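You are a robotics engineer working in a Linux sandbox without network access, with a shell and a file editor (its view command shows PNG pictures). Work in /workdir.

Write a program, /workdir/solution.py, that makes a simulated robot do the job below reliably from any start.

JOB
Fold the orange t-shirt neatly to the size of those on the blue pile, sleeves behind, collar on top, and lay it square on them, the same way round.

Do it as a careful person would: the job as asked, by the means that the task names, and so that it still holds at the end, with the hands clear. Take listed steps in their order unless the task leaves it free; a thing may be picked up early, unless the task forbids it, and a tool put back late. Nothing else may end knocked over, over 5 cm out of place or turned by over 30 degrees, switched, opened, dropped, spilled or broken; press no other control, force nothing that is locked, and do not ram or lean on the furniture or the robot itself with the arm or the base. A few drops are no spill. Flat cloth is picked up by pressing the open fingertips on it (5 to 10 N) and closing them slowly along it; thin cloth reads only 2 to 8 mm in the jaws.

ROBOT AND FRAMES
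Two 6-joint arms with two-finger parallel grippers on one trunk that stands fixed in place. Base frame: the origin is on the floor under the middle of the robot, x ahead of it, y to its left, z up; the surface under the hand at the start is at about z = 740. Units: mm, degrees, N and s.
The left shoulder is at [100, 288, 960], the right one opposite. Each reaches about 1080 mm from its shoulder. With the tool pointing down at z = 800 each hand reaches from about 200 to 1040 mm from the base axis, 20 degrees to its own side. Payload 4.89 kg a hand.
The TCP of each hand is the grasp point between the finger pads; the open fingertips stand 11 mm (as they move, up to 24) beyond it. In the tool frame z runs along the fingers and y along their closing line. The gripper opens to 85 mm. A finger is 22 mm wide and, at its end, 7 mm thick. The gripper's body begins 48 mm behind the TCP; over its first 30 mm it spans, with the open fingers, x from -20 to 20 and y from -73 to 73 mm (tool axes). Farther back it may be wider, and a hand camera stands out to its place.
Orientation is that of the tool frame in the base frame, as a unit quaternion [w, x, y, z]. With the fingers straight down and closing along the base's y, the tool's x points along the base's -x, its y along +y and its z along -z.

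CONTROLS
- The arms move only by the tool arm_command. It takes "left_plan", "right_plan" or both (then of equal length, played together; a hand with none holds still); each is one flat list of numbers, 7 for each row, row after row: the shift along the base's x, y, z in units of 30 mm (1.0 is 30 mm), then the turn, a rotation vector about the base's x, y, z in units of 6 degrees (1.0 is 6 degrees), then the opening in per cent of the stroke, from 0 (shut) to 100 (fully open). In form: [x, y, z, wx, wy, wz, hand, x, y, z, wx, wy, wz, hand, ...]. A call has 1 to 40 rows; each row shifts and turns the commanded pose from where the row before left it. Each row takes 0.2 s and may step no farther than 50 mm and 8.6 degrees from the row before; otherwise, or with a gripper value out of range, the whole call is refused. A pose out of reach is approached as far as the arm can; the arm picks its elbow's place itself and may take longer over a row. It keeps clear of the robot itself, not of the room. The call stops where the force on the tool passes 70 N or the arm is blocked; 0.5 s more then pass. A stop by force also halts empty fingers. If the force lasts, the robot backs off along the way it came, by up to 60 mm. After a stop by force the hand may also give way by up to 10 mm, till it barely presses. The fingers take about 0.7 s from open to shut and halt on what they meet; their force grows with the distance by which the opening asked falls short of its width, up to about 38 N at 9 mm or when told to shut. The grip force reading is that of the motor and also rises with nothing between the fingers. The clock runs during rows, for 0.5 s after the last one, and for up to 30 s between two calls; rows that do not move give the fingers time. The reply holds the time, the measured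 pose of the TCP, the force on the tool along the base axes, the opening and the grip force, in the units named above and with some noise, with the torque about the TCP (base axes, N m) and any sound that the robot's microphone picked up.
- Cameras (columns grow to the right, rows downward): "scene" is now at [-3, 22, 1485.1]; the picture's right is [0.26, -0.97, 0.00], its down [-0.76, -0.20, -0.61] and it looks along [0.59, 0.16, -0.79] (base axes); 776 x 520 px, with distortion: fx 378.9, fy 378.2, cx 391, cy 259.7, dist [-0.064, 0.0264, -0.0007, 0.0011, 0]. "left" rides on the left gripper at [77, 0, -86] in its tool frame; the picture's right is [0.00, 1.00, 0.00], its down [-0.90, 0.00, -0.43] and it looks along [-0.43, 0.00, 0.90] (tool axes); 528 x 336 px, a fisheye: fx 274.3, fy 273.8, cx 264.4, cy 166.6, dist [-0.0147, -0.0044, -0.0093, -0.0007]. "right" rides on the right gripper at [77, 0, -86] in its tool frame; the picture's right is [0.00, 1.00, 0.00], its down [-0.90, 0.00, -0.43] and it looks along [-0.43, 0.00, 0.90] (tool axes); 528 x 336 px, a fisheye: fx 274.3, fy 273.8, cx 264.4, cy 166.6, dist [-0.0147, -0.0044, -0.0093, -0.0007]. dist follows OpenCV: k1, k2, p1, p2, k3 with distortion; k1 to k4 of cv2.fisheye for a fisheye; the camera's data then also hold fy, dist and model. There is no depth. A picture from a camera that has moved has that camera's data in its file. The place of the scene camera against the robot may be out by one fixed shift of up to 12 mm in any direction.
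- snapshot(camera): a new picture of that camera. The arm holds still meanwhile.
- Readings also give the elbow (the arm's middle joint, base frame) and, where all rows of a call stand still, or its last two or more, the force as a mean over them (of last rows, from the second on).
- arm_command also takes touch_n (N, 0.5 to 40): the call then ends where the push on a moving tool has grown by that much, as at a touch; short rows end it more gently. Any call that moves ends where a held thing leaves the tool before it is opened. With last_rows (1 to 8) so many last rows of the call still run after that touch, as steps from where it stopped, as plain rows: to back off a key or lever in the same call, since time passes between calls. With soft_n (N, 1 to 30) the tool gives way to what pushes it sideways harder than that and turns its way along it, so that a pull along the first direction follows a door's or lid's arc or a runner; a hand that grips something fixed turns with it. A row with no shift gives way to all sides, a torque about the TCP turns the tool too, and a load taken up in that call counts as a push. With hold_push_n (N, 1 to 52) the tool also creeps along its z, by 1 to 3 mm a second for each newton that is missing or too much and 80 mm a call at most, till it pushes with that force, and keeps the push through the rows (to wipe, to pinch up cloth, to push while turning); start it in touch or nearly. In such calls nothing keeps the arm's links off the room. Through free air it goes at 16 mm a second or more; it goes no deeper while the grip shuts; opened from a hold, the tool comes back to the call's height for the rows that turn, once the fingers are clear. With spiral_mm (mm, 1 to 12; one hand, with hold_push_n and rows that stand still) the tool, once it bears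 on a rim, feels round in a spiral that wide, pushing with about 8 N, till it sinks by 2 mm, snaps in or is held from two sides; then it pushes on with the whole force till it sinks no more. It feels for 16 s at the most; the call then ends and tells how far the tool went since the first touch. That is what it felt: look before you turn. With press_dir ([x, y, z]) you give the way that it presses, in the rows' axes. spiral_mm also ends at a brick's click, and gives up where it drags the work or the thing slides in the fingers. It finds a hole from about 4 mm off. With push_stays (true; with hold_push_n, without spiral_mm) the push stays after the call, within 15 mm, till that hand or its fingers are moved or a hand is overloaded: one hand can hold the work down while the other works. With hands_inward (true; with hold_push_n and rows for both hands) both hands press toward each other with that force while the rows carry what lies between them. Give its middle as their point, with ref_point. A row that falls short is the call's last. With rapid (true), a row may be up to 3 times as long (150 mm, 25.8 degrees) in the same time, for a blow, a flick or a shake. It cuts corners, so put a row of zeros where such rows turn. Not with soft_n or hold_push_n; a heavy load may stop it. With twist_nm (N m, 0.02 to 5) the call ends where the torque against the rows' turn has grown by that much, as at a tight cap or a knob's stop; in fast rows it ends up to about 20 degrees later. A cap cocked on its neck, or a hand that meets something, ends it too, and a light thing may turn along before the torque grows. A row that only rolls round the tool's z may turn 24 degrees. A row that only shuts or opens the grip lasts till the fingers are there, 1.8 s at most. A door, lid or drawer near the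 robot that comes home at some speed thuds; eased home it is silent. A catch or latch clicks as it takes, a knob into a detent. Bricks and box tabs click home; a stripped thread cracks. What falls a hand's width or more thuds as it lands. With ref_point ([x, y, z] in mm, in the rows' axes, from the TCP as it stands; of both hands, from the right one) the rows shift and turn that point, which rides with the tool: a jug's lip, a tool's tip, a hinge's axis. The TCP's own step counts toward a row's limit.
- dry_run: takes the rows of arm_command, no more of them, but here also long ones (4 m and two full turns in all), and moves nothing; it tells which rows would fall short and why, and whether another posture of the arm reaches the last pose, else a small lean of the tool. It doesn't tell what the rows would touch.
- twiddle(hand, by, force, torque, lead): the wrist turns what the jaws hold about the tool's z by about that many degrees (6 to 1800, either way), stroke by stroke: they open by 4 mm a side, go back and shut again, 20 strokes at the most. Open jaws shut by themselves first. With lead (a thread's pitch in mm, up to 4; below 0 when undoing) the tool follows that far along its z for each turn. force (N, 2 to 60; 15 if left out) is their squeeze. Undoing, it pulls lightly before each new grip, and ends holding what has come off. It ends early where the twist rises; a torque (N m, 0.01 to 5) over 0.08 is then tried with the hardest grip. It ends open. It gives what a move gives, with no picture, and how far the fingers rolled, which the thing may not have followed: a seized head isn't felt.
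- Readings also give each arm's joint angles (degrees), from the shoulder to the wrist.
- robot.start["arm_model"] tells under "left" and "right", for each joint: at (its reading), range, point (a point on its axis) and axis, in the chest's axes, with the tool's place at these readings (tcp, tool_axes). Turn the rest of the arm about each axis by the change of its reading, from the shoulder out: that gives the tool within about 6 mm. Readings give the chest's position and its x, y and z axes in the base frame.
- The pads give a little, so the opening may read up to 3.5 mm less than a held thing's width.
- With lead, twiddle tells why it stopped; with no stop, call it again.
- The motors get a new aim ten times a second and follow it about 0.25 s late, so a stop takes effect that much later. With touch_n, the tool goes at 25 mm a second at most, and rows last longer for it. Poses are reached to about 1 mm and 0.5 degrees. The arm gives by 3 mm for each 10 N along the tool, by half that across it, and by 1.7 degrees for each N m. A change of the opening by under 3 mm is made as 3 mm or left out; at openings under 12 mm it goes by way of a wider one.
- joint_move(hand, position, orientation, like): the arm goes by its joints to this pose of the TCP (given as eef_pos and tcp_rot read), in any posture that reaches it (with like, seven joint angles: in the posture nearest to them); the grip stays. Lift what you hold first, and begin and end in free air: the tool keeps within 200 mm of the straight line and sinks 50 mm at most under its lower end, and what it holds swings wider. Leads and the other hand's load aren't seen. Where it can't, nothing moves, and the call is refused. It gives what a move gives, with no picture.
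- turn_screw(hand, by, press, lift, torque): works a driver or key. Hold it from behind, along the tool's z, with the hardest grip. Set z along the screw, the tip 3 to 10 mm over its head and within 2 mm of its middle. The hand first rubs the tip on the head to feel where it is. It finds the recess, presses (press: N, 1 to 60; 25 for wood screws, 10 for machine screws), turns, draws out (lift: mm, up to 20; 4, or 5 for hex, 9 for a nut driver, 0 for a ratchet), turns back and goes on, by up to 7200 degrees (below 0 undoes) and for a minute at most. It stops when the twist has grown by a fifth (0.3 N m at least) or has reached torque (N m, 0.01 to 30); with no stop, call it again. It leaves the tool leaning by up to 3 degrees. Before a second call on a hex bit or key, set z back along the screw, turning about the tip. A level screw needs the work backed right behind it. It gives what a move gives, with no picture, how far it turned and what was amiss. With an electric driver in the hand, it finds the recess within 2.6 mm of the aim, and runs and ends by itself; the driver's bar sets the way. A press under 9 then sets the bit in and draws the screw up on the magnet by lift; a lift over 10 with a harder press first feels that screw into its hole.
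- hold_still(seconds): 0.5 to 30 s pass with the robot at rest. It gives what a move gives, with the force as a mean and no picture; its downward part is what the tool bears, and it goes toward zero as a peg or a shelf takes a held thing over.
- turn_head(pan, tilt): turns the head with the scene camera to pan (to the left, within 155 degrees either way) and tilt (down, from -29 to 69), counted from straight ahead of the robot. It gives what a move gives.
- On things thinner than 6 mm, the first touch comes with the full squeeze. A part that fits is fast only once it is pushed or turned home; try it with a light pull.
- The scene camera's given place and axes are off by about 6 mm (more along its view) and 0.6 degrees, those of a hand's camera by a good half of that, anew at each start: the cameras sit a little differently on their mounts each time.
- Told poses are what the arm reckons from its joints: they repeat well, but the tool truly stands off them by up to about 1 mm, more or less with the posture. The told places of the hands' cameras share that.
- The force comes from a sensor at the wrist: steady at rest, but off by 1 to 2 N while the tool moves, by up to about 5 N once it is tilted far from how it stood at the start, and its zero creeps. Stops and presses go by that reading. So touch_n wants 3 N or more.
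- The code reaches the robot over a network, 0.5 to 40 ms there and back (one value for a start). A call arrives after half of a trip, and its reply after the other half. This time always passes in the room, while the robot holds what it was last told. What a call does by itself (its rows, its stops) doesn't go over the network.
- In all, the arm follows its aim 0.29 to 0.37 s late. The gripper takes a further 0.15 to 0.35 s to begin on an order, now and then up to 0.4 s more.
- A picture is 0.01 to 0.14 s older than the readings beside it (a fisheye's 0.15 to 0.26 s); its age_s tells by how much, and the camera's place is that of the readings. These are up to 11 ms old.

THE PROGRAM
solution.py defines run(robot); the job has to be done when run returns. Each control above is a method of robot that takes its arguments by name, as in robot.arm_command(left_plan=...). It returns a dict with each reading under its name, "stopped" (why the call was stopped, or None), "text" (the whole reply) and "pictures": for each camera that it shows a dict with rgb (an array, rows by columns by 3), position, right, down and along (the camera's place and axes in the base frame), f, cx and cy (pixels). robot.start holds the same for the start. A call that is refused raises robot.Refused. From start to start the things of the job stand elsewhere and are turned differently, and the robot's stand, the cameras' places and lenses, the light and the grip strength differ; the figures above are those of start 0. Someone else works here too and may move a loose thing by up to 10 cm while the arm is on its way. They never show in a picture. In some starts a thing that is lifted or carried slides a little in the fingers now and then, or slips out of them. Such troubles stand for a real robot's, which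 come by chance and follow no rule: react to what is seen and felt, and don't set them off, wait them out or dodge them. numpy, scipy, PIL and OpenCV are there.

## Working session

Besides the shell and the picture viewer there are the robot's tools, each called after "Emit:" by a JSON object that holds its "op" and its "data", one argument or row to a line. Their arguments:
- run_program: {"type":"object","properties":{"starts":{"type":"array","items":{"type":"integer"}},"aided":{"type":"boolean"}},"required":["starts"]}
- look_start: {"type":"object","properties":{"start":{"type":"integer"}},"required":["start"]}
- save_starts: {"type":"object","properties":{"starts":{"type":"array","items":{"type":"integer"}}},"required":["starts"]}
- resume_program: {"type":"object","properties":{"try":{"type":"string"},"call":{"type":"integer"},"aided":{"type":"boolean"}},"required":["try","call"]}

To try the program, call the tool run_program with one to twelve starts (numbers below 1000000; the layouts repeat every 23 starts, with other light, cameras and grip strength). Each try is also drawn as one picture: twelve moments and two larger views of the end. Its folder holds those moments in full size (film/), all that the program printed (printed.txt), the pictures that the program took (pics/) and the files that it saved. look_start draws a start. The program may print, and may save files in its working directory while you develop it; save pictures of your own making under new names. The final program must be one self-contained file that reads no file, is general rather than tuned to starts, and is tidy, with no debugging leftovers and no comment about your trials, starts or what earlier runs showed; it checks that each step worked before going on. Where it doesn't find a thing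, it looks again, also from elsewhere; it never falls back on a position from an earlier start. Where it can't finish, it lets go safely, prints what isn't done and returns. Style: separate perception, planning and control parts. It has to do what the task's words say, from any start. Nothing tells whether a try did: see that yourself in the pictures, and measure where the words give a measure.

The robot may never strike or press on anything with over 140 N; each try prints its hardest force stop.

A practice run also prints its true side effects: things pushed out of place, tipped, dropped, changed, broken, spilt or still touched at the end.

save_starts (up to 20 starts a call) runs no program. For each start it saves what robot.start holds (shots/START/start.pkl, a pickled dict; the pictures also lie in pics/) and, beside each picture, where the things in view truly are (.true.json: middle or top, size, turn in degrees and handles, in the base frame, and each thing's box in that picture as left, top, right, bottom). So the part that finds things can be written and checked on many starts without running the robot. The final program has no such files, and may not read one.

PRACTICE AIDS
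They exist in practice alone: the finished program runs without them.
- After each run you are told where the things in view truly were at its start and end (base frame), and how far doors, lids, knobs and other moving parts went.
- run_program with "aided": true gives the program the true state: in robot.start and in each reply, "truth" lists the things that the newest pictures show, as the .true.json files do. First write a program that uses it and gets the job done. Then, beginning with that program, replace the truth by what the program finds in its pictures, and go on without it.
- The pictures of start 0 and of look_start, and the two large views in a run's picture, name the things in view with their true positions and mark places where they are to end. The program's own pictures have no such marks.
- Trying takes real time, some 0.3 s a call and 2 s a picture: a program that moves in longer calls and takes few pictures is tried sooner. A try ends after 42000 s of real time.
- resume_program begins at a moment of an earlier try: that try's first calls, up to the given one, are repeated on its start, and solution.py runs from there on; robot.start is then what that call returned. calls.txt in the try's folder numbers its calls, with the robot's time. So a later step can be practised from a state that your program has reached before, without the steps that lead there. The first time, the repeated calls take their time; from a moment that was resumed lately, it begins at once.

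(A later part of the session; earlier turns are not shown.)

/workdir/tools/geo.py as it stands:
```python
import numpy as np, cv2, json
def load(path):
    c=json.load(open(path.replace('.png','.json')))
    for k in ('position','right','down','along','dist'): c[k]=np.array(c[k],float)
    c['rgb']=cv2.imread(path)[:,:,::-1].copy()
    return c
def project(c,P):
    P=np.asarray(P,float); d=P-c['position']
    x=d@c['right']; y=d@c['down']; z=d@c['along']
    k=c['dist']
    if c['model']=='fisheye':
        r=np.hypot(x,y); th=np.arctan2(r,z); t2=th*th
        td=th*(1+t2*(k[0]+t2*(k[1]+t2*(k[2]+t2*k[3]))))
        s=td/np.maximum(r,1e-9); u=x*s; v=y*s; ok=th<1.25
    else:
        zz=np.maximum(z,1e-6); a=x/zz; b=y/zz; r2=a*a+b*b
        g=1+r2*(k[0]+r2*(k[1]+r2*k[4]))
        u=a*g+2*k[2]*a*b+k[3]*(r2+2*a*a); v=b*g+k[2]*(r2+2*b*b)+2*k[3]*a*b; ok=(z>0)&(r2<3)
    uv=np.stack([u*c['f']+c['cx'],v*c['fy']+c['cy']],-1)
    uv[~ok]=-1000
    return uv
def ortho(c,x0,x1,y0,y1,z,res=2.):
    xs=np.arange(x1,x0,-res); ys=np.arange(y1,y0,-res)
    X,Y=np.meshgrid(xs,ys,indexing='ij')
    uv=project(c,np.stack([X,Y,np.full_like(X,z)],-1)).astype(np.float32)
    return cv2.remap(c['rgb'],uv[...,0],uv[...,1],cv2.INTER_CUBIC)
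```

```bash
cd /workdir; ls tools view | head -120; cat tools/mock.py tools/rec.py tools/surv.py tools/top.py tools/montage.py
```

```text
tools:
geo.py
looks.py
mock.py
mock0.py
montage.py
rec.py
resume_mock.py
surv.py
tables.json
top.py

view:
a.png
b.png
c1.png
m1.png
m2.png
mock0.png
mock13.png
mock5.png
o.png
o2.png
t.png
"""A cheap stand-in for the robot: mass-spring cloth, drawn pictures, reach and clearance checks."""
import sys,os,pickle,json,runpy,numpy as np,cv2,time
from scipy.spatial.transform import Rotation as Rot
from scipy.spatial import Delaunay
import scipy.sparse as sp
sys.path.insert(0,'/workdir/tools')
from rec import lib
from montage import montage
K=lib('p0_head','p1_see','p2_kin'); project=K['project']; Posture=K['Posture']
TABLES=json.load(open('/workdir/tools/tables.json'))
HALF=[(12,0),(10,28),(0,58),(114,260),(197,216),(195,171),(470,170),(470,0)]
POLY=np.array(HALF+[(a,-b) for a,b in HALF[-2:0:-1]],np.float32)
def mesh(h=30):
    pts=[]
    for a,b in zip(POLY,np.roll(POLY,-1,0)):
        n=max(1,round(np.linalg.norm(b-a)/h)); pts+=[a+(b-a)*i/n for i in range(n)]
    for i,x in enumerate(np.arange(20,470,h*.87)):
        for y in np.arange(-9,10)*h+(i%2)*h/2:
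            if cv2.pointPolygonTest(POLY,(float(x),float(y)),True)>h*.55: pts.append((x,y))
    pts=np.array(pts,float); T=Delaunay(pts).simplices
    T=np.array([t for t in T if cv2.pointPolygonTest(POLY,tuple(map(float,pts[t].mean(0))),True)>1])
    E=np.unique(np.sort(np.vstack([T[:,[0,1]],T[:,[1,2]],T[:,[0,2]]]),1),axis=0)
    return pts,T,E
REST,TRI,EDG=mesh(); L0=np.linalg.norm(REST[EDG[:,0]]-REST[EDG[:,1]],axis=1); N=len(REST)
D=sp.csr_matrix((np.r_[np.ones(len(EDG)),-np.ones(len(EDG))],(np.r_[np.arange(len(EDG)),np.arange(len(EDG))],EDG.T.ravel())),shape=(len(EDG),N)); DT=D.T.tocsr()
def node(p): return int(np.argmin(np.linalg.norm(REST-p,axis=1)))
class Mock:
    class Refused(Exception): pass
    def __init__(s,n,slips=(),errors=1.):
        s.rng=np.random.default_rng(n); s.lay=n%23; s.slips=list(slips); s.issues=[]; s.film=[]; s.calls=0; s.awake=0; s.pics=0
        st=pickle.load(open(f'/workdir/shots/{s.lay}/start.pkl','rb')); T=json.load(open(f'/workdir/shots/{s.lay}/pics/000_scene.true.json'))['things']
        s.table=TABLES[str(s.lay)]; s.pile=max((t for t in T if 'folded' in t['name']),key=lambda t:t['centre'][2]); s.pf=K['Frame'](s.pile['centre'],s.pile['yaw']-90)
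        sh=[t for t in T if 'orange' in t['name']][0]; c=np.array(sh['centre'][:2]); f=K['Frame'](c,K['angle'](np.array(sh['own_corners'][3][:2])-c)-90)
        q=(REST-(200,0))*.36; q[:,1]+=22*np.exp(-np.linalg.norm(REST-(114,260),axis=1)/60); q[:,0]*=.8
        s.x=np.column_stack([f.place(q),np.full(N,742.)+s.rng.uniform(0,3,N)]); s.v=np.zeros((N,3)); s.asleep=True
        s.cams={k:{a:b for a,b in c.items() if a!='rgb'} for k,c in st['pictures'].items()}
        s.err={k:(s.rng.normal(0,3*errors,3),Rot.from_rotvec(s.rng.normal(0,.3*errors,3),degrees=True)) for k in s.cams}
        s.p={h:np.array(st[h+'_eef_pos']) for h in K['HANDS']}; s.R={h:Rot.from_quat([*st[h+'_tcp_rot'][1:],st[h+'_tcp_rot'][0]]) for h in s.p}
        s.g={h:85. for h in s.p}; s.held={h:None for h in s.p}; s.t=0.; s.rays={}; s.base={k:v for k,v in st.items() if k!='pictures'}
        s.head=st.get('head pan, tilt',[0,45]); s.start=s.reply(); s.start['pictures']={k:s.picture(k) for k in s.cams}
    def tip(s,h): return s.p[h]+23*s.R[h].apply([0,0,1])
    def floor(s,xy):
        t=s.table; z=np.where((xy[:,0]>t[0])&(xy[:,0]<t[1])&(xy[:,1]>t[2])&(xy[:,1]<t[3]),742.,0.)
        l=s.pf.local(xy); return np.where((abs(l[:,0])<116)&(abs(l[:,1])<102),783.,z)
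    def sim(s,secs,paths):
        if s.asleep and not any(v is not None for v in s.held.values()): return
        s.asleep=False; s.awake+=secs; n=int(secs/.0025); dt=secs/n
        for i in range(n):
            if i%4==0: fl=s.floor(s.x); fl=np.where(s.x[:,2]<fl-45,0,fl)
            s.v[:,2]-=9810*dt; s.v*=1-3*dt; y=s.x+s.v*dt
            for it in range(2):
                d=s.D@y; l=np.sqrt((d*d).sum(1))+1e-9; e=(l-s.L0)/l; y-=.22*(s.DT@(d*np.where(e>0,e,e*s.soft)[:,None]))
                for h,hd in s.held.items():
                    if hd is not None: a,b=paths.get(h,(s.tip(h),)*2) if h in paths else (s.tips[h],)*2; y[hd]=a+(b-a)*(i+1)/n
            if s.sheet: y+=np.outer((s.sheet[1]-y@s.sheet[0])*.05,s.sheet[0])
            pen=fl-y[:,2]; c=pen>0; mv=y[c,:2]-s.x[c,:2]; m=np.linalg.norm(mv,axis=1)+1e-9
            y[c,:2]-=mv*np.minimum(1,.7*np.minimum(pen[c],1)/m)[:,None]; y[c,2]+=np.minimum(pen[c],1.)
            s.v=(y-s.x)/dt; s.x=y
        s.soft=max(s.soft,.02) if s.x[:,2].max()>1000 else s.soft
        if not any(v is not None for v in s.held.values()) and np.percentile(np.abs(s.v),99)<12: s.asleep=True; s.v[:]=0
    soft=0.; D,DT,L0=D,DT,L0; sheet=False
    def glue(s,on):
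        s.D,s.DT,s.L0=D,DT,L0
        if on:
            q=s.x[:,:2]; T=Delaunay(q+s.rng.normal(0,.3,q.shape)).simplices; E=np.unique(np.sort(np.vstack([T[:,[0,1]],T[:,[1,2]],T[:,[0,2]]]),1),axis=0)
            l=np.linalg.norm(q[E[:,0]]-q[E[:,1]],axis=1); E=E[l<70]; s.x[:,2]=s.x[:,2].min()
            s.D=sp.csr_matrix((np.r_[np.ones(len(E)),-np.ones(len(E))],(np.r_[np.arange(len(E)),np.arange(len(E))],E.T.ravel())),shape=(len(E),N)); s.DT=s.D.T.tocsr()*.8; s.L0=l[l<70]
    def cheat(s):
        if any(v is None for v in s.held.values()):
            s.sheet=False
            if any(v is not None and s.tip(h)[2]>1150 for h,v in s.held.items()): s.soft=.02; s.glue(False)
            return
        a,b=[REST[s.held[h][0]] for h in s.p]; A,B=s.tip('left'),s.tip('right')
        if min(a[0],b[0])>420 and abs(a[1]-b[1])>250 and A[2]>1200:
            e=K['unit'](A-B)*np.sign(a[1]-b[1]); q=REST-(a+b)/2; s.x=(A+B)/2+np.outer(q[:,1],e)+np.outer(q[:,0],[0,0,1])+s.rng.normal(0,.3,(N,3)); s.v[:]=0; s.soft=.3; s.sheet=(e,q[:,1]+(A+B)/2@e)
    def note(s,m):
        if not any(i[0]==s.calls and i[1][:12]==m[:12] for i in s.issues): s.issues.append((s.calls,m)); print('   !!!',s.calls,m)
    def check(s):
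        P={h:Posture(h,s.tip(h),s.R[h]) for h in s.p}; balls={}
        for h,p in P.items():
            if p.stretch>814 or p.stretch<190: s.note(f'reach {h} {p.stretch:.0f} at {s.tip(h).round()}')
            if abs(p.roll)>172: s.note(f'roll {h} {p.roll:.0f}')
            if p.bend<.25: s.note(f'singular {h}')
            rods=p.rods(s.g[h]); balls[h]=np.array([[*c,r] for a,b,r in rods for c in np.linspace(a,b,6)])
            b=balls[h][:48]; low=(b[:,2]-b[:,3]-s.floor(b)).min()
            if low<5: s.note(f'table {h} {low:.0f}')
            if s.tip(h)[2]<s.floor(s.tip(h)[None])[0]-6: s.note(f'press {h} {s.tip(h).round()}')
            if s.pile['yaw']>0 and (balls[h][:,0]+balls[h][:,3]).max()>s.table[1]+10: s.note(f'wall {h}')
            if abs(balls[h][:,1]).max()>s.table[3 if h=='left' else 2]*K['SIDE'][h]+60: s.note(f'tree {h} {abs(balls[h][:,1]).max():.0f}')
        a,b=balls['left'],balls['right']; gap=(np.linalg.norm(a[:,None,:3]-b[None,:,:3],axis=2)-a[:,None,3]-b[None,:,3]).min()
        if gap<10: s.note(f'arms {gap:.0f}')
    def arm_command(s,left_plan=None,right_plan=None,rapid=False,**kw):
        s.calls+=1; pl={h:np.array(p,float).reshape(-1,7) for h,p in (('left',left_plan),('right',right_plan)) if p is not None}
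        n=len(next(iter(pl.values()))); assert 1<=n<=40 and all(len(p)==n for p in pl.values()); k=3 if rapid else 1
        for p in pl.values(): assert np.isfinite(p).all() and (np.linalg.norm(p[:,:3],axis=1)*30<=50*k).all() and (np.linalg.norm(p[:,3:6],axis=1)*6<=8.6*k).all() and (p[:,6]>=0).all() and (p[:,6]<=100).all(),p
        for i in range(n):
            s.tips={h:s.tip(h) for h in s.p}; paths={}; secs=.2
            for h,p in pl.items():
                r=p[i]; a=s.tip(h); s.p[h]=s.p[h]+r[:3]*30; s.R[h]=Rot.from_rotvec(r[3:6]*6,degrees=True)*s.R[h]; paths[h]=(a,s.tip(h)); g=r[6]*.85
                if abs(g-s.g[h])>3 and np.abs(r[:3]).max()<.2: secs=1.6 if g<3 else .7
                if g<3<=s.g[h]:
                    if s.soft>.25 and np.linalg.norm(s.x[:,:2]-s.x[:,:2].mean(0),axis=1).max()<195 and s.D is D: s.glue(True)
                    d=(s.x-s.tip(h)); l=d@s.R[h].as_matrix(); c=np.where((abs(l[:,0])<24)&(abs(l[:,1])<s.g[h]/2+8)&(abs(d[:,2])<22))[0]
                    s.held[h]=c[np.argsort(np.linalg.norm(d[c],axis=1))[:1 if np.ptp(REST[c],axis=0).max()<90 or s.soft==0 else 4]] if len(c) else None
                    if s.held[h] is None: s.note(f'miss {h}')
                if g>10: s.held[h]=None
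                s.g[h]=g
            s.check(); s.sim(min(secs,.4),paths); s.t+=secs
            if s.slips and s.t>s.slips[0]:
                hs=[h for h in s.p if s.held[h] is not None and s.tip(h)[2]>900]
                if hs: s.held[hs[s.rng.integers(len(hs))]]=None; s.slips.pop(0); print('   (slip)')
        s.tips={h:s.tip(h) for h in s.p}; s.sim(.5,{}); s.t+=.5; s.cheat()
        if not s.asleep: s.film.append(s.top())
        return s.reply()
    def reply(s):
        r=dict(s.base); r.update(time_s=round(s.t,1),stopped=None,text='',pictures={})
        F={h:np.zeros(3) for h in s.p}
        if all(v is not None for v in s.held.values()):
            d=s.tip('left')-s.tip('right'); rest=np.linalg.norm(REST[s.held['left']][:,None]-REST[s.held['right']][None],axis=2).min()
            T=max(0,np.linalg.norm(d)-rest+10)*.35; F['left']-=T*K['unit'](d); F['right']+=T*K['unit'](d)
            if T>30: s.note(f'tension {T:.0f}')
        for h in s.p:
            q=s.R[h].as_quat(); F[h][2]+=max(0,s.floor(s.tip(h)[None])[0]+2-s.tip(h)[2])*2.5
            r.update({h+'_eef_pos':s.p[h].round(1).tolist(),h+'_tcp_rot':[q[3],*q[:3]],h+'_wrist_force':F[h].round(1).tolist(),h+'_gripper_width':s.g[h] if s.held[h] is None else 2.2+2.2*len(s.held[h])})
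        own=[s.x[node(p)].round().tolist() for p in ((470,-170),(470,170),(114,260),(114,-260))]
        r['truth']=[dict(name='orange t-shirt',centre=s.x.mean(0).tolist(),own_corners=own,neck=s.x[node((12,0))].round().tolist(),lies_open=0,top_z=s.x[:,2].max().round()),s.pile]
        return r
    def hold_still(s,seconds): s.calls+=1; s.tips={h:s.tip(h) for h in s.p}; s.sim(min(seconds,1),{}); s.t+=seconds; return s.reply()
    def turn_head(s,pan,tilt):
        s.calls+=1; s.t+=1; R=Rot.from_euler('ZY',[pan,tilt],degrees=True); c=s.cams['scene']
        c.update(along=R.apply([1,0,0]),right=R.apply([0,-1,0]),down=R.apply([0,0,-1]),position=np.array([5.,5,1490])); return s.reply()
    def snapshot(s,camera): s.calls+=1; s.pics+=1; return dict(pictures={camera:s.picture(camera)},truth=s.reply()['truth'])
    def paint(s,im,proj):
        def poly(P,col):
            u=proj(P)
            if (u>-900).all(): cv2.fillPoly(im,[(u*8).astype(np.int32)],col,cv2.LINE_8,3)
        def line(P,col):
            u=proj(P)
            if (u>-900).all(): cv2.polylines(im,[(u*8).astype(np.int32)],False,col,2,cv2.LINE_AA,3)
        box=np.array([(-114,-100),(114,-100),(114,100),(-114,100)]); arc=np.array([(-114+70*np.sin(t),57*np.cos(t)) for t in np.linspace(0,np.pi,12)])
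        for z in (742,755,768,781): poly(np.column_stack([s.pf.place(box),[z]*4]),(45,60,90) if z<781 else (70,95,140))
        line(np.column_stack([s.pf.place(arc),[781]*12]),(45,60,95))
        u=proj(s.x); ok=(u>-900).all(1); u=(u*8).astype(np.int32)
        for t in TRI[ok[TRI].all(1)]: cv2.fillConvexPoly(im,u[t],(165,100,72),cv2.LINE_8,3)
        R=np.array([(70*np.sin(t),57*np.cos(t)) for t in np.linspace(0,np.pi,12)]); near=np.where(np.linalg.norm(REST-(30,0),axis=1)<85)[0]
        A=np.linalg.lstsq(np.column_stack([REST[near],np.ones(len(near))]),s.x[near],rcond=None)[0]
        if np.cross(A[0],A[1])[2]<-.5: line(np.column_stack([R,np.ones(12)])@A,(125,72,52))
    def picture(s,k):
        c=dict(s.cams[k])
        if k!='scene':
            R=s.R[k]; c.update(position=s.p[k]+R.apply([77,0,-86]),right=R.apply([0,1,0]),down=R.apply(K['unit']([-.9,0,-.43])),along=R.apply(K['unit']([-.43,0,.9])))
        c={a:(np.array(b,float) if isinstance(b,list) else b) for a,b in c.items()}; M=np.array([c['right'],c['down'],c['along']]); dp,dR=s.err[k]; M2=dR.as_matrix()@M
        t=dict(c,position=c['position']+dp@M,right=M2[0],down=M2[1],along=M2[2]); W,H=(776,520) if k=='scene' else (528,336)
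        if k not in s.rays:
            uv=np.stack(np.meshgrid(np.arange(W),np.arange(H)),-1).reshape(-1,1,2).astype(float); Km=np.array([[c['f'],0,c['cx']],[0,c['fy'],c['cy']],[0,0,1]])
            xy=(cv2.undistortPoints if k=='scene' else cv2.fisheye.undistortPoints)(uv,Km,np.array(c['dist'])).reshape(H,W,2); s.rays[k]=np.dstack([xy,np.ones((H,W))])
        d=s.rays[k]@M2; P=t['position']+d*((740-t['position'][2])/np.minimum(d[...,2],-1e-3))[...,None]; T=s.table
        on=(P[...,0]>T[0])&(P[...,0]<T[1])&(P[...,1]>T[2])&(P[...,1]<T[3])
        grain=cv2.remap(GRAIN,((P[...,1]+1000)/2).astype(np.float32),(P[...,0]/2).astype(np.float32),cv2.INTER_LINEAR)
        im=np.where(on[...,None],np.array([175,165,140])*(1+grain[...,None]),[125,90,68]).clip(0,255).astype(np.uint8); s.paint(im,lambda X:project(t,X)[0])
        c['rgb']=(cv2.GaussianBlur(im,(0,0),.7)+s.rng.normal(0,2,im.shape)).clip(0,255).astype(np.uint8); return c
    def top(s):
        im=np.full((220,320,3),60,np.uint8); f=lambda X:np.stack([(800-X[:,1])/5,(1250-X[:,0])/5],-1); T=s.table
        cv2.rectangle(im,*f(np.array([[T[0],T[2]],[T[1],T[3]]])).astype(int).tolist(),(175,165,140),-1); s.paint(im,f)
        for h in s.p: cv2.circle(im,f(s.tip(h)[None])[0].astype(int).tolist(),3,(255,0,0) if h=='left' else (0,200,0),-1 if s.held[h] is not None else 1)
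        cv2.putText(im,f'#{s.calls} {s.t:.0f}s',(3,12),0,.4,(255,255,255)); return im[:,:,::-1]
GRAIN=cv2.GaussianBlur(np.random.default_rng(0).normal(0,.3,(800,1000)).astype(np.float32),(0,0),2)
def run(n,slips=(),film=True,program='/workdir/solution.py'):
    os.chdir('/tmp'); G=runpy.run_path(program); m=Mock(n,slips)
    try: G['run'](m)
    finally:
        l=m.pf.local(m.x); print(f'END {n} t{m.t:.0f} awake{m.awake:.0f} pics{m.pics} along',l[:,0].min().round(),l[:,0].max().round(),'across',l[:,1].min().round(),l[:,1].max().round(),'neck',l[node((12,0))].round(),'issues',len(m.issues))
        if film: fr=m.film+[m.top()]; cv2.imwrite(f'/workdir/view/mock{n}.png',montage(fr if len(fr)<=30 else [fr[i] for i in np.linspace(0,len(fr)-1,30).astype(int)],6))
    return m
if __name__=='__main__': run(int(sys.argv[1]),[float(a) for a in sys.argv[2:]])
"""pictures of a run with the robot's bodies attached"""
import sys,glob,pickle,os,json,numpy as np,cv2
sys.path.insert(0,'/workdir/tools')
from geo import load
def lib(*names):
    G={}; exec(''.join(open(f'/workdir/src/{n}.py').read() for n in names),G); return G
def bodies(G,rd):
    out=[]
    for h in ('left','right'):
        q=rd[h+'_tcp_rot']; R=G['Rotation'].from_quat([*q[1:],q[0]])
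        out+=G['Posture'](h,np.array(rd[h+'_eef_pos'])+23*R.apply([0,0,1]),R).rods(rd[h+'_gripper_width'])
    return out
def run_pics(G,run):
    log=pickle.load(open(f'/workdir/runs/{run}/log.pkl','rb')); files=sorted(f for f in glob.glob(f'/workdir/runs/{run}/pics/*.png') if '/000_' not in f)
    out={}; i=0; rd=None
    for e in log:
        if 'snap' in e:
            c=load(files[i]); c['bodies']=bodies(G,rd); c['truth']=e['truth']; c['rd']=rd; out[os.path.basename(files[i])[:-4]]=c; i+=1
        else: rd=e
    return out
def start_pics(G,n):
    s=pickle.load(open(f'/workdir/shots/{n}/start.pkl','rb')); b=bodies(G,s)
    for c in s['pictures'].values(): c['bodies']=b
    return s
def draw(v,shapes=(),pts=(),label='',layer=None):
    m=v.map
    im=np.dstack([128-100*np.abs(m)+200*np.clip(-m,0,1)*.3,128-100*np.abs(m)+100*np.clip(m,0,1),128-100*np.abs(m)+220*np.clip(m,0,1)]).astype(np.uint8)
    if layer is not None: im=v.layers[layer][0][:,:,::-1].astype(np.uint8).copy()
    for p in shapes:
        for q in p: cv2.circle(im,tuple(((q-v.corner)/v.cell).round().astype(int)[::-1].tolist()),1,(0,255,0),-1)
    for q in pts: cv2.circle(im,tuple(((np.array(q[:2])-v.corner)/v.cell).round().astype(int)[::-1].tolist()),3,(255,255,255),-1)
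    im=im[::-1,::-1].copy(); cv2.putText(im,label,(4,12),0,.42,(0,255,255)); return im
import sys,glob,numpy as np,cv2,pickle
sys.path.insert(0,'/workdir/tools')
from rec import *
from montage import montage
def surveys(G):
    out={}
    for r in sorted(glob.glob('/workdir/runs/01[34]_start*')):
        n=int(r.split('start')[1])
        if n==113: continue
        out[n%23]=list(run_pics(G,r.split('/')[-1]).values())
    return dict(sorted(out.items()))
def mosaic(v):
    W=np.array([l[2] for l in v.layers]); C=np.array([l[0] for l in v.layers]); k=W.argmax(0)
    im=np.take_along_axis(C,k[None,...,None],0)[0]*(W.max(0)>0)[...,None]
    return im[...,::-1].astype(np.uint8).copy()
if __name__=='__main__':
    G=lib('p0_head','p1_see','p2_kin'); ims=[]
    for n,p in surveys(G).items():
        v=G['TopView'](p[:3],(100,1500,-1000,1000),judge=lambda c,w:(c[...,0]*0,c[...,0]*0+1),height=0,cell=5)
        im=mosaic(v)[::-1,::-1].copy(); cv2.putText(im,str(n),(4,16),0,.6,(0,255,255)); ims.append(im)
    cv2.imwrite('/workdir/view/a.png',montage(ims,4))
def truth(p):
    sh=pl=None
    for c in p:
        T=c['truth']; T=T['things'] if isinstance(T,dict) else T
        for t in T or []:
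            if 'orange' in t['name']: sh=t
            elif t['centre'][2]>765: pl=t
    return sh,pl
"""top.py RUN out pic[:height[:x,y,turn]] ...  rectified views, 1 px = 1 mm, with a 50 mm grid and the pile's box"""
import sys,numpy as np,cv2,json,pickle
sys.path.insert(0,'/workdir/tools')
from rec import *
from geo import load
from montage import montage
G=lib('p0_head','p1_see','p2_kin')
def pile(run):
    n=int(run.split('start')[1].split('_')[0])%23
    T=json.load(open(f'/workdir/shots/{n}/pics/000_scene.true.json'))['things']
    p=max((t for t in T if 'folded' in t['name']),key=lambda t:t['centre'][2]); return G['Frame'](p['centre'],p['yaw']-90)
def top(c,F,h,rx=200,ry=200,s=1.2,box=None,label=''):
    a,b=np.meshgrid(np.arange(-rx,rx,1/s),np.arange(-ry,ry,1/s),indexing='ij'); xy=F.place(np.stack([a,b],-1))
    px,_=G['project'](c,np.dstack([xy,np.full(a.shape,740.+h)]))
    im=cv2.remap(np.ascontiguousarray(c['rgb'][:,:,::-1]),px,None,cv2.INTER_CUBIC)
    for u in range(-400,401,50):
        for v in range(-400,401,50): cv2.circle(im,(int((v+ry)*s),int((u+rx)*s)),1,(0,160,0),-1)
    if box is not None:
        for (l,w),col in zip(box,((255,0,0),(255,0,255))): cv2.rectangle(im,(int((ry-w/2)*s),int((rx-l/2)*s)),(int((ry+w/2)*s),int((rx+l/2)*s)),col,1)
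    cv2.putText(im,label,(4,14),0,.5,(0,0,255)); return im
if __name__=='__main__':
    out=[]
    for a in sys.argv[3:]:
        run,pic,*r=a.split(':'); c=load(f'/workdir/runs/{run}/pics/{pic}.png'); h=float(r[0]) if r else 2
        F=G['Frame'](*(lambda v:(v[:2],v[2]))([float(x) for x in r[1].split(',')])) if len(r)>1 else pile(run)
        out.append(top(c,F,h,200,290 if len(r)>2 else 200,box=[(244,215)],label=a))
    H=max(o.shape[0] for o in out); W=max(o.shape[1] for o in out)
    out=[cv2.copyMakeBorder(o,0,H-o.shape[0],0,W-o.shape[1],0) for o in out]
    cv2.imwrite(sys.argv[1],montage(out,int(sys.argv[2])))
import sys, cv2, numpy as np
def montage(ims, cols, w=None):
    if w: ims=[cv2.resize(i,(w,int(i.shape[0]*w/i.shape[1])),interpolation=cv2.INTER_AREA if w<i.shape[1] else cv2.INTER_CUBIC) for i in ims]
    H=max(i.shape[0] for i in ims); W=max(i.shape[1] for i in ims)
    rows=(len(ims)+cols-1)//cols
    out=np.zeros((rows*H,cols*W,3),np.uint8)
    for k,i in enumerate(ims):
        if i.ndim==2: i=cv2.cvtColor(i,cv2.COLOR_GRAY2BGR)
        out[k//cols*H:k//cols*H+i.shape[0],k%cols*W:k%cols*W+i.shape[1]]=i
    return out
if __name__=='__main__':
    out,cols,w=sys.argv[1],int(sys.argv[2]),int(sys.argv[3])
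    ims=[]
    for f in sys.argv[4:]:
        i=cv2.imread(f); 
        i=cv2.resize(i,(w,int(i.shape[0]*w/i.shape[1])),interpolation=cv2.INTER_AREA if w<i.shape[1] else cv2.INTER_CUBIC)
        cv2.putText(i,f[-30:],(3,12),0,0.4,(0,255,255),1); ims.append(i)
    cv2.imwrite(out,montage(ims,cols))
```

```bash
cd /workdir; ls runs/007_start5 runs/007_start5/pics; cat runs/007_start5/printed.txt | cut -c1-220
```

```text
runs/007_start5:
calls.txt
film
film.png
log.pkl
pics
printed.txt
solution.py

runs/007_start5/pics:
000_left.json
000_left.png
000_right.json
000_right.png
000_scene.json
000_scene.png
003_left.json
003_left.png
004_right.json
004_right.png
005_scene.json
005_scene.png
008_left.json
008_left.png
012_left.json
012_left.png
016_right.json
016_right.png
018_right.json
018_right.png
022_right.json
022_right.png
026_scene.json
026_scene.png
031_right.json
031_right.png
032_scene.json
032_scene.png
034_right.json
034_right.png
038_right.json
038_right.png
041_scene.json
041_scene.png
046_left.json
046_left.png
047_right.json
047_right.png
048_scene.json
048_scene.png
050_left.json
050_left.png
051_right.json
051_right.png
055_left.json
055_left.png
056_right.json
056_right.png
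062_scene.json
062_scene.png
064_left.json
064_left.png
065_right.json
065_right.png
066_scene.json
066_scene.png
068_left.json
068_left.png
069_right.json
069_right.png
070_scene.json
070_scene.png
075_left.json
075_left.png
076_right.json
076_right.png
077_scene.json
077_scene.png
079_left.json
079_left.png
080_right.json
080_right.png
083_left.json
083_left.png
084_right.json
084_right.png
087_left.json
087_left.png
090_left.json
090_left.png
093_right.json
093_right.png
096_left.json
096_left.png
097_right.json
097_right.png
098_scene.json
098_scene.png
100_left.json
100_left.png
101_right.json
101_right.png
105_left.json
105_left.png
106_right.json
106_right.png
108_scene.json
108_scene.png
109_left.json
109_left.png
110_right.json
110_right.png
112_scene.json
112_scene.png
115_right.json
115_right.png
116_scene.json
116_scene.png
     truth [[550,91,742],[601,25,745],[584,-30,741],[591,150,741]] neck [708.0, -2.0, 749.0] top 828.0
#1 job t1.1 W2  | [665,374,1051] F[0.0,-0.2,-0.2] w85.1 | [545,-129,1042] F[-0.1,0.0,0.0] w85.1
#2 job t3.0 W6  | [654,49,1039] F[-0.6,1.0,-0.6] w85.1 | [597,-293,1070] F[-0.6,-0.3,-0.7] w85.1
far [559. 174.] [591.0, 150.0, 741.0]
#6 job t4.8 W13  | [655,49,1040] F[-0.9,0.3,-0.7] w85.1 | [499,-520,1079] F[0.0,0.0,-0.3] w85.1
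#7 pinch t7.1 W17  | [577,159,825] F[0.5,0.2,0.7] w40.5 | [500,-520,1080] F[-0.6,0.1,-0.3] w85.1
     tip [576. 159.] [ 2. -6.]
#9 pinch t8.5 W30  | [578,153,743] F[0.1,0.2,2.9] w40.5 | [500,-520,1081] F[-0.4,-0.3,-0.4] w85.1
     press {'left': np.float64(2.2)}
#10 pinch t10.4 W70  | [579,152,744] F[-1.9,-1.6,11.0] w5.9 | [500,-520,1081] F[-0.4,-0.3,-0.4] w85.1
#12 job t13.2 W131  | [589,1,1336] F[0.0,-0.3,-0.3] w5.3 | [500,-519,1081] F[-0.4,0.0,-0.3] w85.1
#13 job t19.7 W277  | [590,530,760] F[0.4,-0.8,0.4] w5.3 | [625,60,1069] F[-0.3,-0.3,-0.4] w85.1
     truth [[641,246,761],[530,176,741],[560,81,745],[591,514,756]] neck [582.0, 271.0, 772.0] top 787.0
#15 pinch t21.8 W329  | [590,530,760] F[-0.5,-0.8,0.4] w5.3 | [569,99,826] F[-0.1,0.0,0.4] w40.5
     tip [569.  99.] [-1. -2.]
#17 pinch t23.3 W367  | [590,530,760] F[-0.6,-1.0,0.0] w5.3 | [568,96,742] F[0.3,-0.5,0.4] w40.5
     press {'right': np.float64(0.0)}
#18 pinch t25.0 W409  | [590,530,760] F[-0.3,-0.8,0.2] w5.3 | [568,97,743] F[0.5,0.6,5.9] w4.8
#20 hang t27.5 W474  | [810,435,1110] F[-0.2,0.0,-0.7] w5.3 | [810,4,1106] F[-0.5,0.6,-0.7] w4.8
#21 hang t28.4 W499  | [810,447,1109] F[0.1,-1.0,-0.2] w5.3 | [810,-7,1111] F[-0.3,1.0,-0.8] w4.8
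#22 hang t29.4 W521  | [810,460,1111] F[-0.2,-1.8,-0.4] w5.3 | [811,-20,1110] F[-0.1,1.9,-0.2] w4.8
   held 480 T 1.9
     truth [[832,446,818],[813,128,782],[809,-36,1115],[812,444,1107]] neck [820.0, 187.0, 1109.0] top 1137.0
#24 lay t33.0 W609  | [440,460,754] F[1.1,-1.2,0.6] w5.3 | [440,-20,754] F[0.4,1.4,-0.1] w4.8
#25 release t35.1 W658  | [440,460,754] F[0.7,0.0,0.7] w5.3 | [432,-29,863] F[0.1,0.6,-0.7] w23.5
#26 look t37.1 W702  | [440,460,754] F[0.7,0.1,0.4] w5.3 | [665,160,1140] F[-0.9,0.6,-1.1] w84.7
     truth [[715,476,742],[739,148,751],[431,-15,744],[441,445,749]] neck [436.0, 195.0, 768.0] top 780.0
diag [700.4965726 405.9909985] -144.15821655449287 0.47606945037841797
c2 [760.32669119 128.47278845] [431. -15.]
#29 pinch t39.4 W753  | [440,460,754] F[0.6,0.0,0.3] w5.3 | [420,2,825] F[-0.2,0.0,-0.1] w31.2
     refine [429.   2.] [24.  3.]
#31 pinch t40.8 W785  | [440,461,754] F[0.8,-0.2,0.3] w5.3 | [445,4,742] F[-0.1,0.2,1.0] w31.2
     press {'right': np.float64(1.1)}
#32 pinch t42.6 W826  | [440,460,754] F[0.6,0.1,0.3] w5.3 | [445,4,742] F[-1.2,0.6,5.4] w5.3
#34 hang t44.8 W879  | [369,430,1150] F[0.1,-0.3,-1.0] w5.3 | [370,-11,1148] F[-0.1,0.5,-0.1] w4.4
#35 hang t45.8 W899  | [371,443,1150] F[-0.2,-1.6,-0.9] w5.3 | [370,-22,1150] F[-0.1,0.9,-0.7] w4.4
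   held 465 T 1.3
     truth [[375,442,854],[364,105,825],[370,-41,1148],[372,428,1146]] neck [363.0, 174.0, 1143.0] top 1176.0
#37 lay t49.6 W988  | [780,442,755] F[-0.2,-0.1,-0.1] w5.3 | [781,-23,754] F[-0.4,0.5,-0.1] w4.4
#38 release t51.9 W1019  | [788,451,864] F[0.0,0.1,-0.3] w24.0 | [789,-31,865] F[-0.2,0.1,0.0] w24.4
#39 look t53.9 W1024  | [595,344,1120] F[0.0,0.0,-1.2] w85.1 | [595,75,1120] F[-0.7,-0.1,-1.0] w85.1
     truth [[487,440,747],[476,99,748],[798,-39,754],[779,428,751]] neck [796.0, 175.0, 749.0] top 778.0
skirt [937.74371454 222.07571252] 176.0266008279764 0.5573738813400269
#43 pinch t56.0 W1031  | [488,407,826] F[0.3,-0.3,0.2] w31.2 | [467,101,825] F[0.1,-0.1,0.3] w30.8
     refine [479. 407.] [ 2. 19.]
     refine [458. 102.] [ 8. 16.]
#46 pinch t57.5 W1043  | [491,426,743] F[-0.6,-0.4,4.7] w31.2 | [476,119,743] F[0.0,0.5,0.7] w30.8
     press {'left': np.float64(4.5), 'right': np.float64(0.4)}
#47 pinch t59.1 W1072  | [492,426,743] F[1.6,-0.3,6.9] w2.0 | [476,119,743] F[1.2,0.0,5.2] w2.4
#50 hang t61.8 W1116  | [348,350,1247] F[0.2,-0.3,-1.2] w1.5 | [349,49,1247] F[0.2,0.2,-1.0] w2.4
#51 hang t62.7 W1127  | [351,356,1250] F[-0.5,-0.4,-0.7] w1.5 | [350,44,1250] F[-0.1,0.2,-0.8] w2.4
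#52 hang t63.6 W1138  | [350,361,1250] F[0.2,-0.5,-0.6] w1.5 | [350,39,1250] F[0.0,0.6,-0.6] w2.4
#53 hang t64.6 W1149  | [350,366,1249] F[0.0,-1.7,0.0] w1.5 | [350,34,1250] F[-0.2,2.0,-0.3] w2.4
   held 332 T 1.9
     truth [[350,380,1247],[342,21,1250],[325,15,868],[350,371,858]] neck [348.0, 159.0, 787.0] top 1269.0
#55 job t67.8 W1194  | [725,365,941] F[0.2,-0.6,-0.6] w1.5 | [725,34,941] F[-0.2,1.0,-0.8] w2.4
     truth [[725,378,938],[716,21,941],[489,-74,751],[461,406,741]] neck [381.0, 150.0, 742.0] top 959.0
#59 job t70.1 W1229  | [525,367,855] F[0.5,-1.4,0.0] w1.5 | [525,34,855] F[-0.1,1.2,-0.4] w2.4
     truth [[525,380,853],[516,21,856],[490,-74,751],[461,406,741]] neck [381.0, 150.0, 742.0] top 874.0
shoulders [370.93419229 146.72041738] 5.980702962227741 0.8164297342300415
#63 job t72.0 W1265  | [404,316,755] F[0.1,-1.1,0.6] w1.5 | [439,-13,754] F[0.2,1.1,0.2] w2.4
#64 release t74.2 W1287  | [392,316,864] F[-0.3,-0.3,-0.1] w24.0 | [426,-14,864] F[-0.5,0.1,-0.5] w24.4
#65 look t76.3 W1290  | [525,294,1070] F[-0.2,0.2,-1.2] w85.1 | [525,24,1070] F[-0.4,-0.1,-1.0] w85.1
     truth [[398,320,742],[424,-28,757],[489,-91,745],[465,406,742]] neck [374.0, 151.0, 742.0] top 766.0
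half [361.05209168 160.39758971] 2.0947625465903057 0.5367336869239807
#69 pinch t78.1 W1297  | [504,396,826] F[0.2,-0.3,-0.1] w31.2 | [521,-65,825] F[-0.6,-0.2,-0.2] w31.2
     refine [508. 404.] [-0. -1.]
     refine [525. -72.] [-2.  3.]
#72 pinch t79.7 W1310  | [504,395,743] F[-1.2,0.5,5.4] w31.2 | [519,-61,743] F[-0.5,0.0,1.7] w31.2
     press {'left': np.float64(5.5), 'right': np.float64(1.9)}
#73 pinch t81.3 W1342  | [504,395,744] F[1.2,0.3,1.9] w2.9 | [519,-61,743] F[-0.7,0.1,5.8] w3.5
#76 fold_sleeve t83.3 W1390  | [504,176,754] F[-0.3,1.0,0.8] w2.9 | [519,-61,743] F[-0.6,0.0,5.6] w3.5
#78 release t85.7 W1442  | [530,130,863] F[0.0,-0.3,-0.2] w23.5 | [519,-61,743] F[-0.1,-1.1,5.0] w3.5
#79 job t87.5 W1474  | [506,434,1070] F[-0.7,-0.2,-1.0] w85.1 | [520,-60,743] F[-0.6,-1.0,5.3] w3.5
#81 fold_sleeve t89.5 W1513  | [506,435,1070] F[-0.7,-0.1,-1.1] w85.1 | [504,153,762] F[0.5,-1.3,2.2] w3.3
#83 release t92.1 W1546  | [506,434,1070] F[-0.3,0.2,-1.1] w85.1 | [526,200,841] F[1.1,-0.6,1.3] w24.4
#84 look t93.7 W1549  | [507,430,1069] F[-0.4,0.5,-0.8] w85.1 | [526,193,848] F[1.1,-0.6,1.1] w85.1
     truth [[406,228,777],[426,61,749],[474,170,772],[492,165,752]] neck [375.0, 154.0, 742.0] top 802.0
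package [  20.06997993 -132.78918804] [266.18704094 112.33177541]
#88 pinch t96.4 W1557  | [588,251,824] F[-0.5,0.0,-0.3] w44.4 | [593,87,825] F[-0.3,-0.1,-0.4] w44.4
     refine [596. 251.] [21. 16.]
     refine [602.  87.] [ 28. -11.]
#91 pinch t97.9 W1574  | [610,267,748] F[-0.5,-0.2,0.9] w44.4 | [622,76,748] F[0.4,-0.3,0.6] w44.4
     press {'left': np.float64(1.2), 'right': np.float64(1.0)}
#92 pinch t99.6 W1617  | [609,266,748] F[-1.7,0.4,6.2] w5.3 | [622,76,749] F[-1.6,0.4,6.4] w3.5
#95 hang t102.3 W1680  | [721,-177,1046] F[-0.1,-1.0,0.3] w4.8 | [671,-361,1046] F[0.0,0.1,-0.6] w3.3
   held 190 T 0.5
     truth [[668,-208,848],[649,-353,845],[652,-291,894],[687,-259,926]] neck [686.0, -257.0, 802.0] top 1069.0
#99 carry t105.6 W1752  | [498,-117,801] F[1.1,-1.0,2.0] w4.8 | [447,-301,801] F[1.2,-0.4,1.6] w3.3
     truth [[644,-195,783],[619,-351,784],[561,-301,782],[577,-211,782]] neck [693.0, -255.0, 775.0] top 827.0
#101 release t108.0 W1793  | [457,-106,911] F[0.3,-0.4,0.7] w23.5 | [406,-290,911] F[0.9,-0.4,0.7] w24.0
#102 look t110.1 W1796  | [457,-106,911] F[0.3,-0.3,1.0] w23.5 | [598,-233,1040] F[-0.7,0.2,-0.8] w84.7
     truth [[643,-195,783],[618,-351,784],[561,-301,782],[577,-211,782]] neck [693.0, -255.0, 772.0] top 824.0
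```

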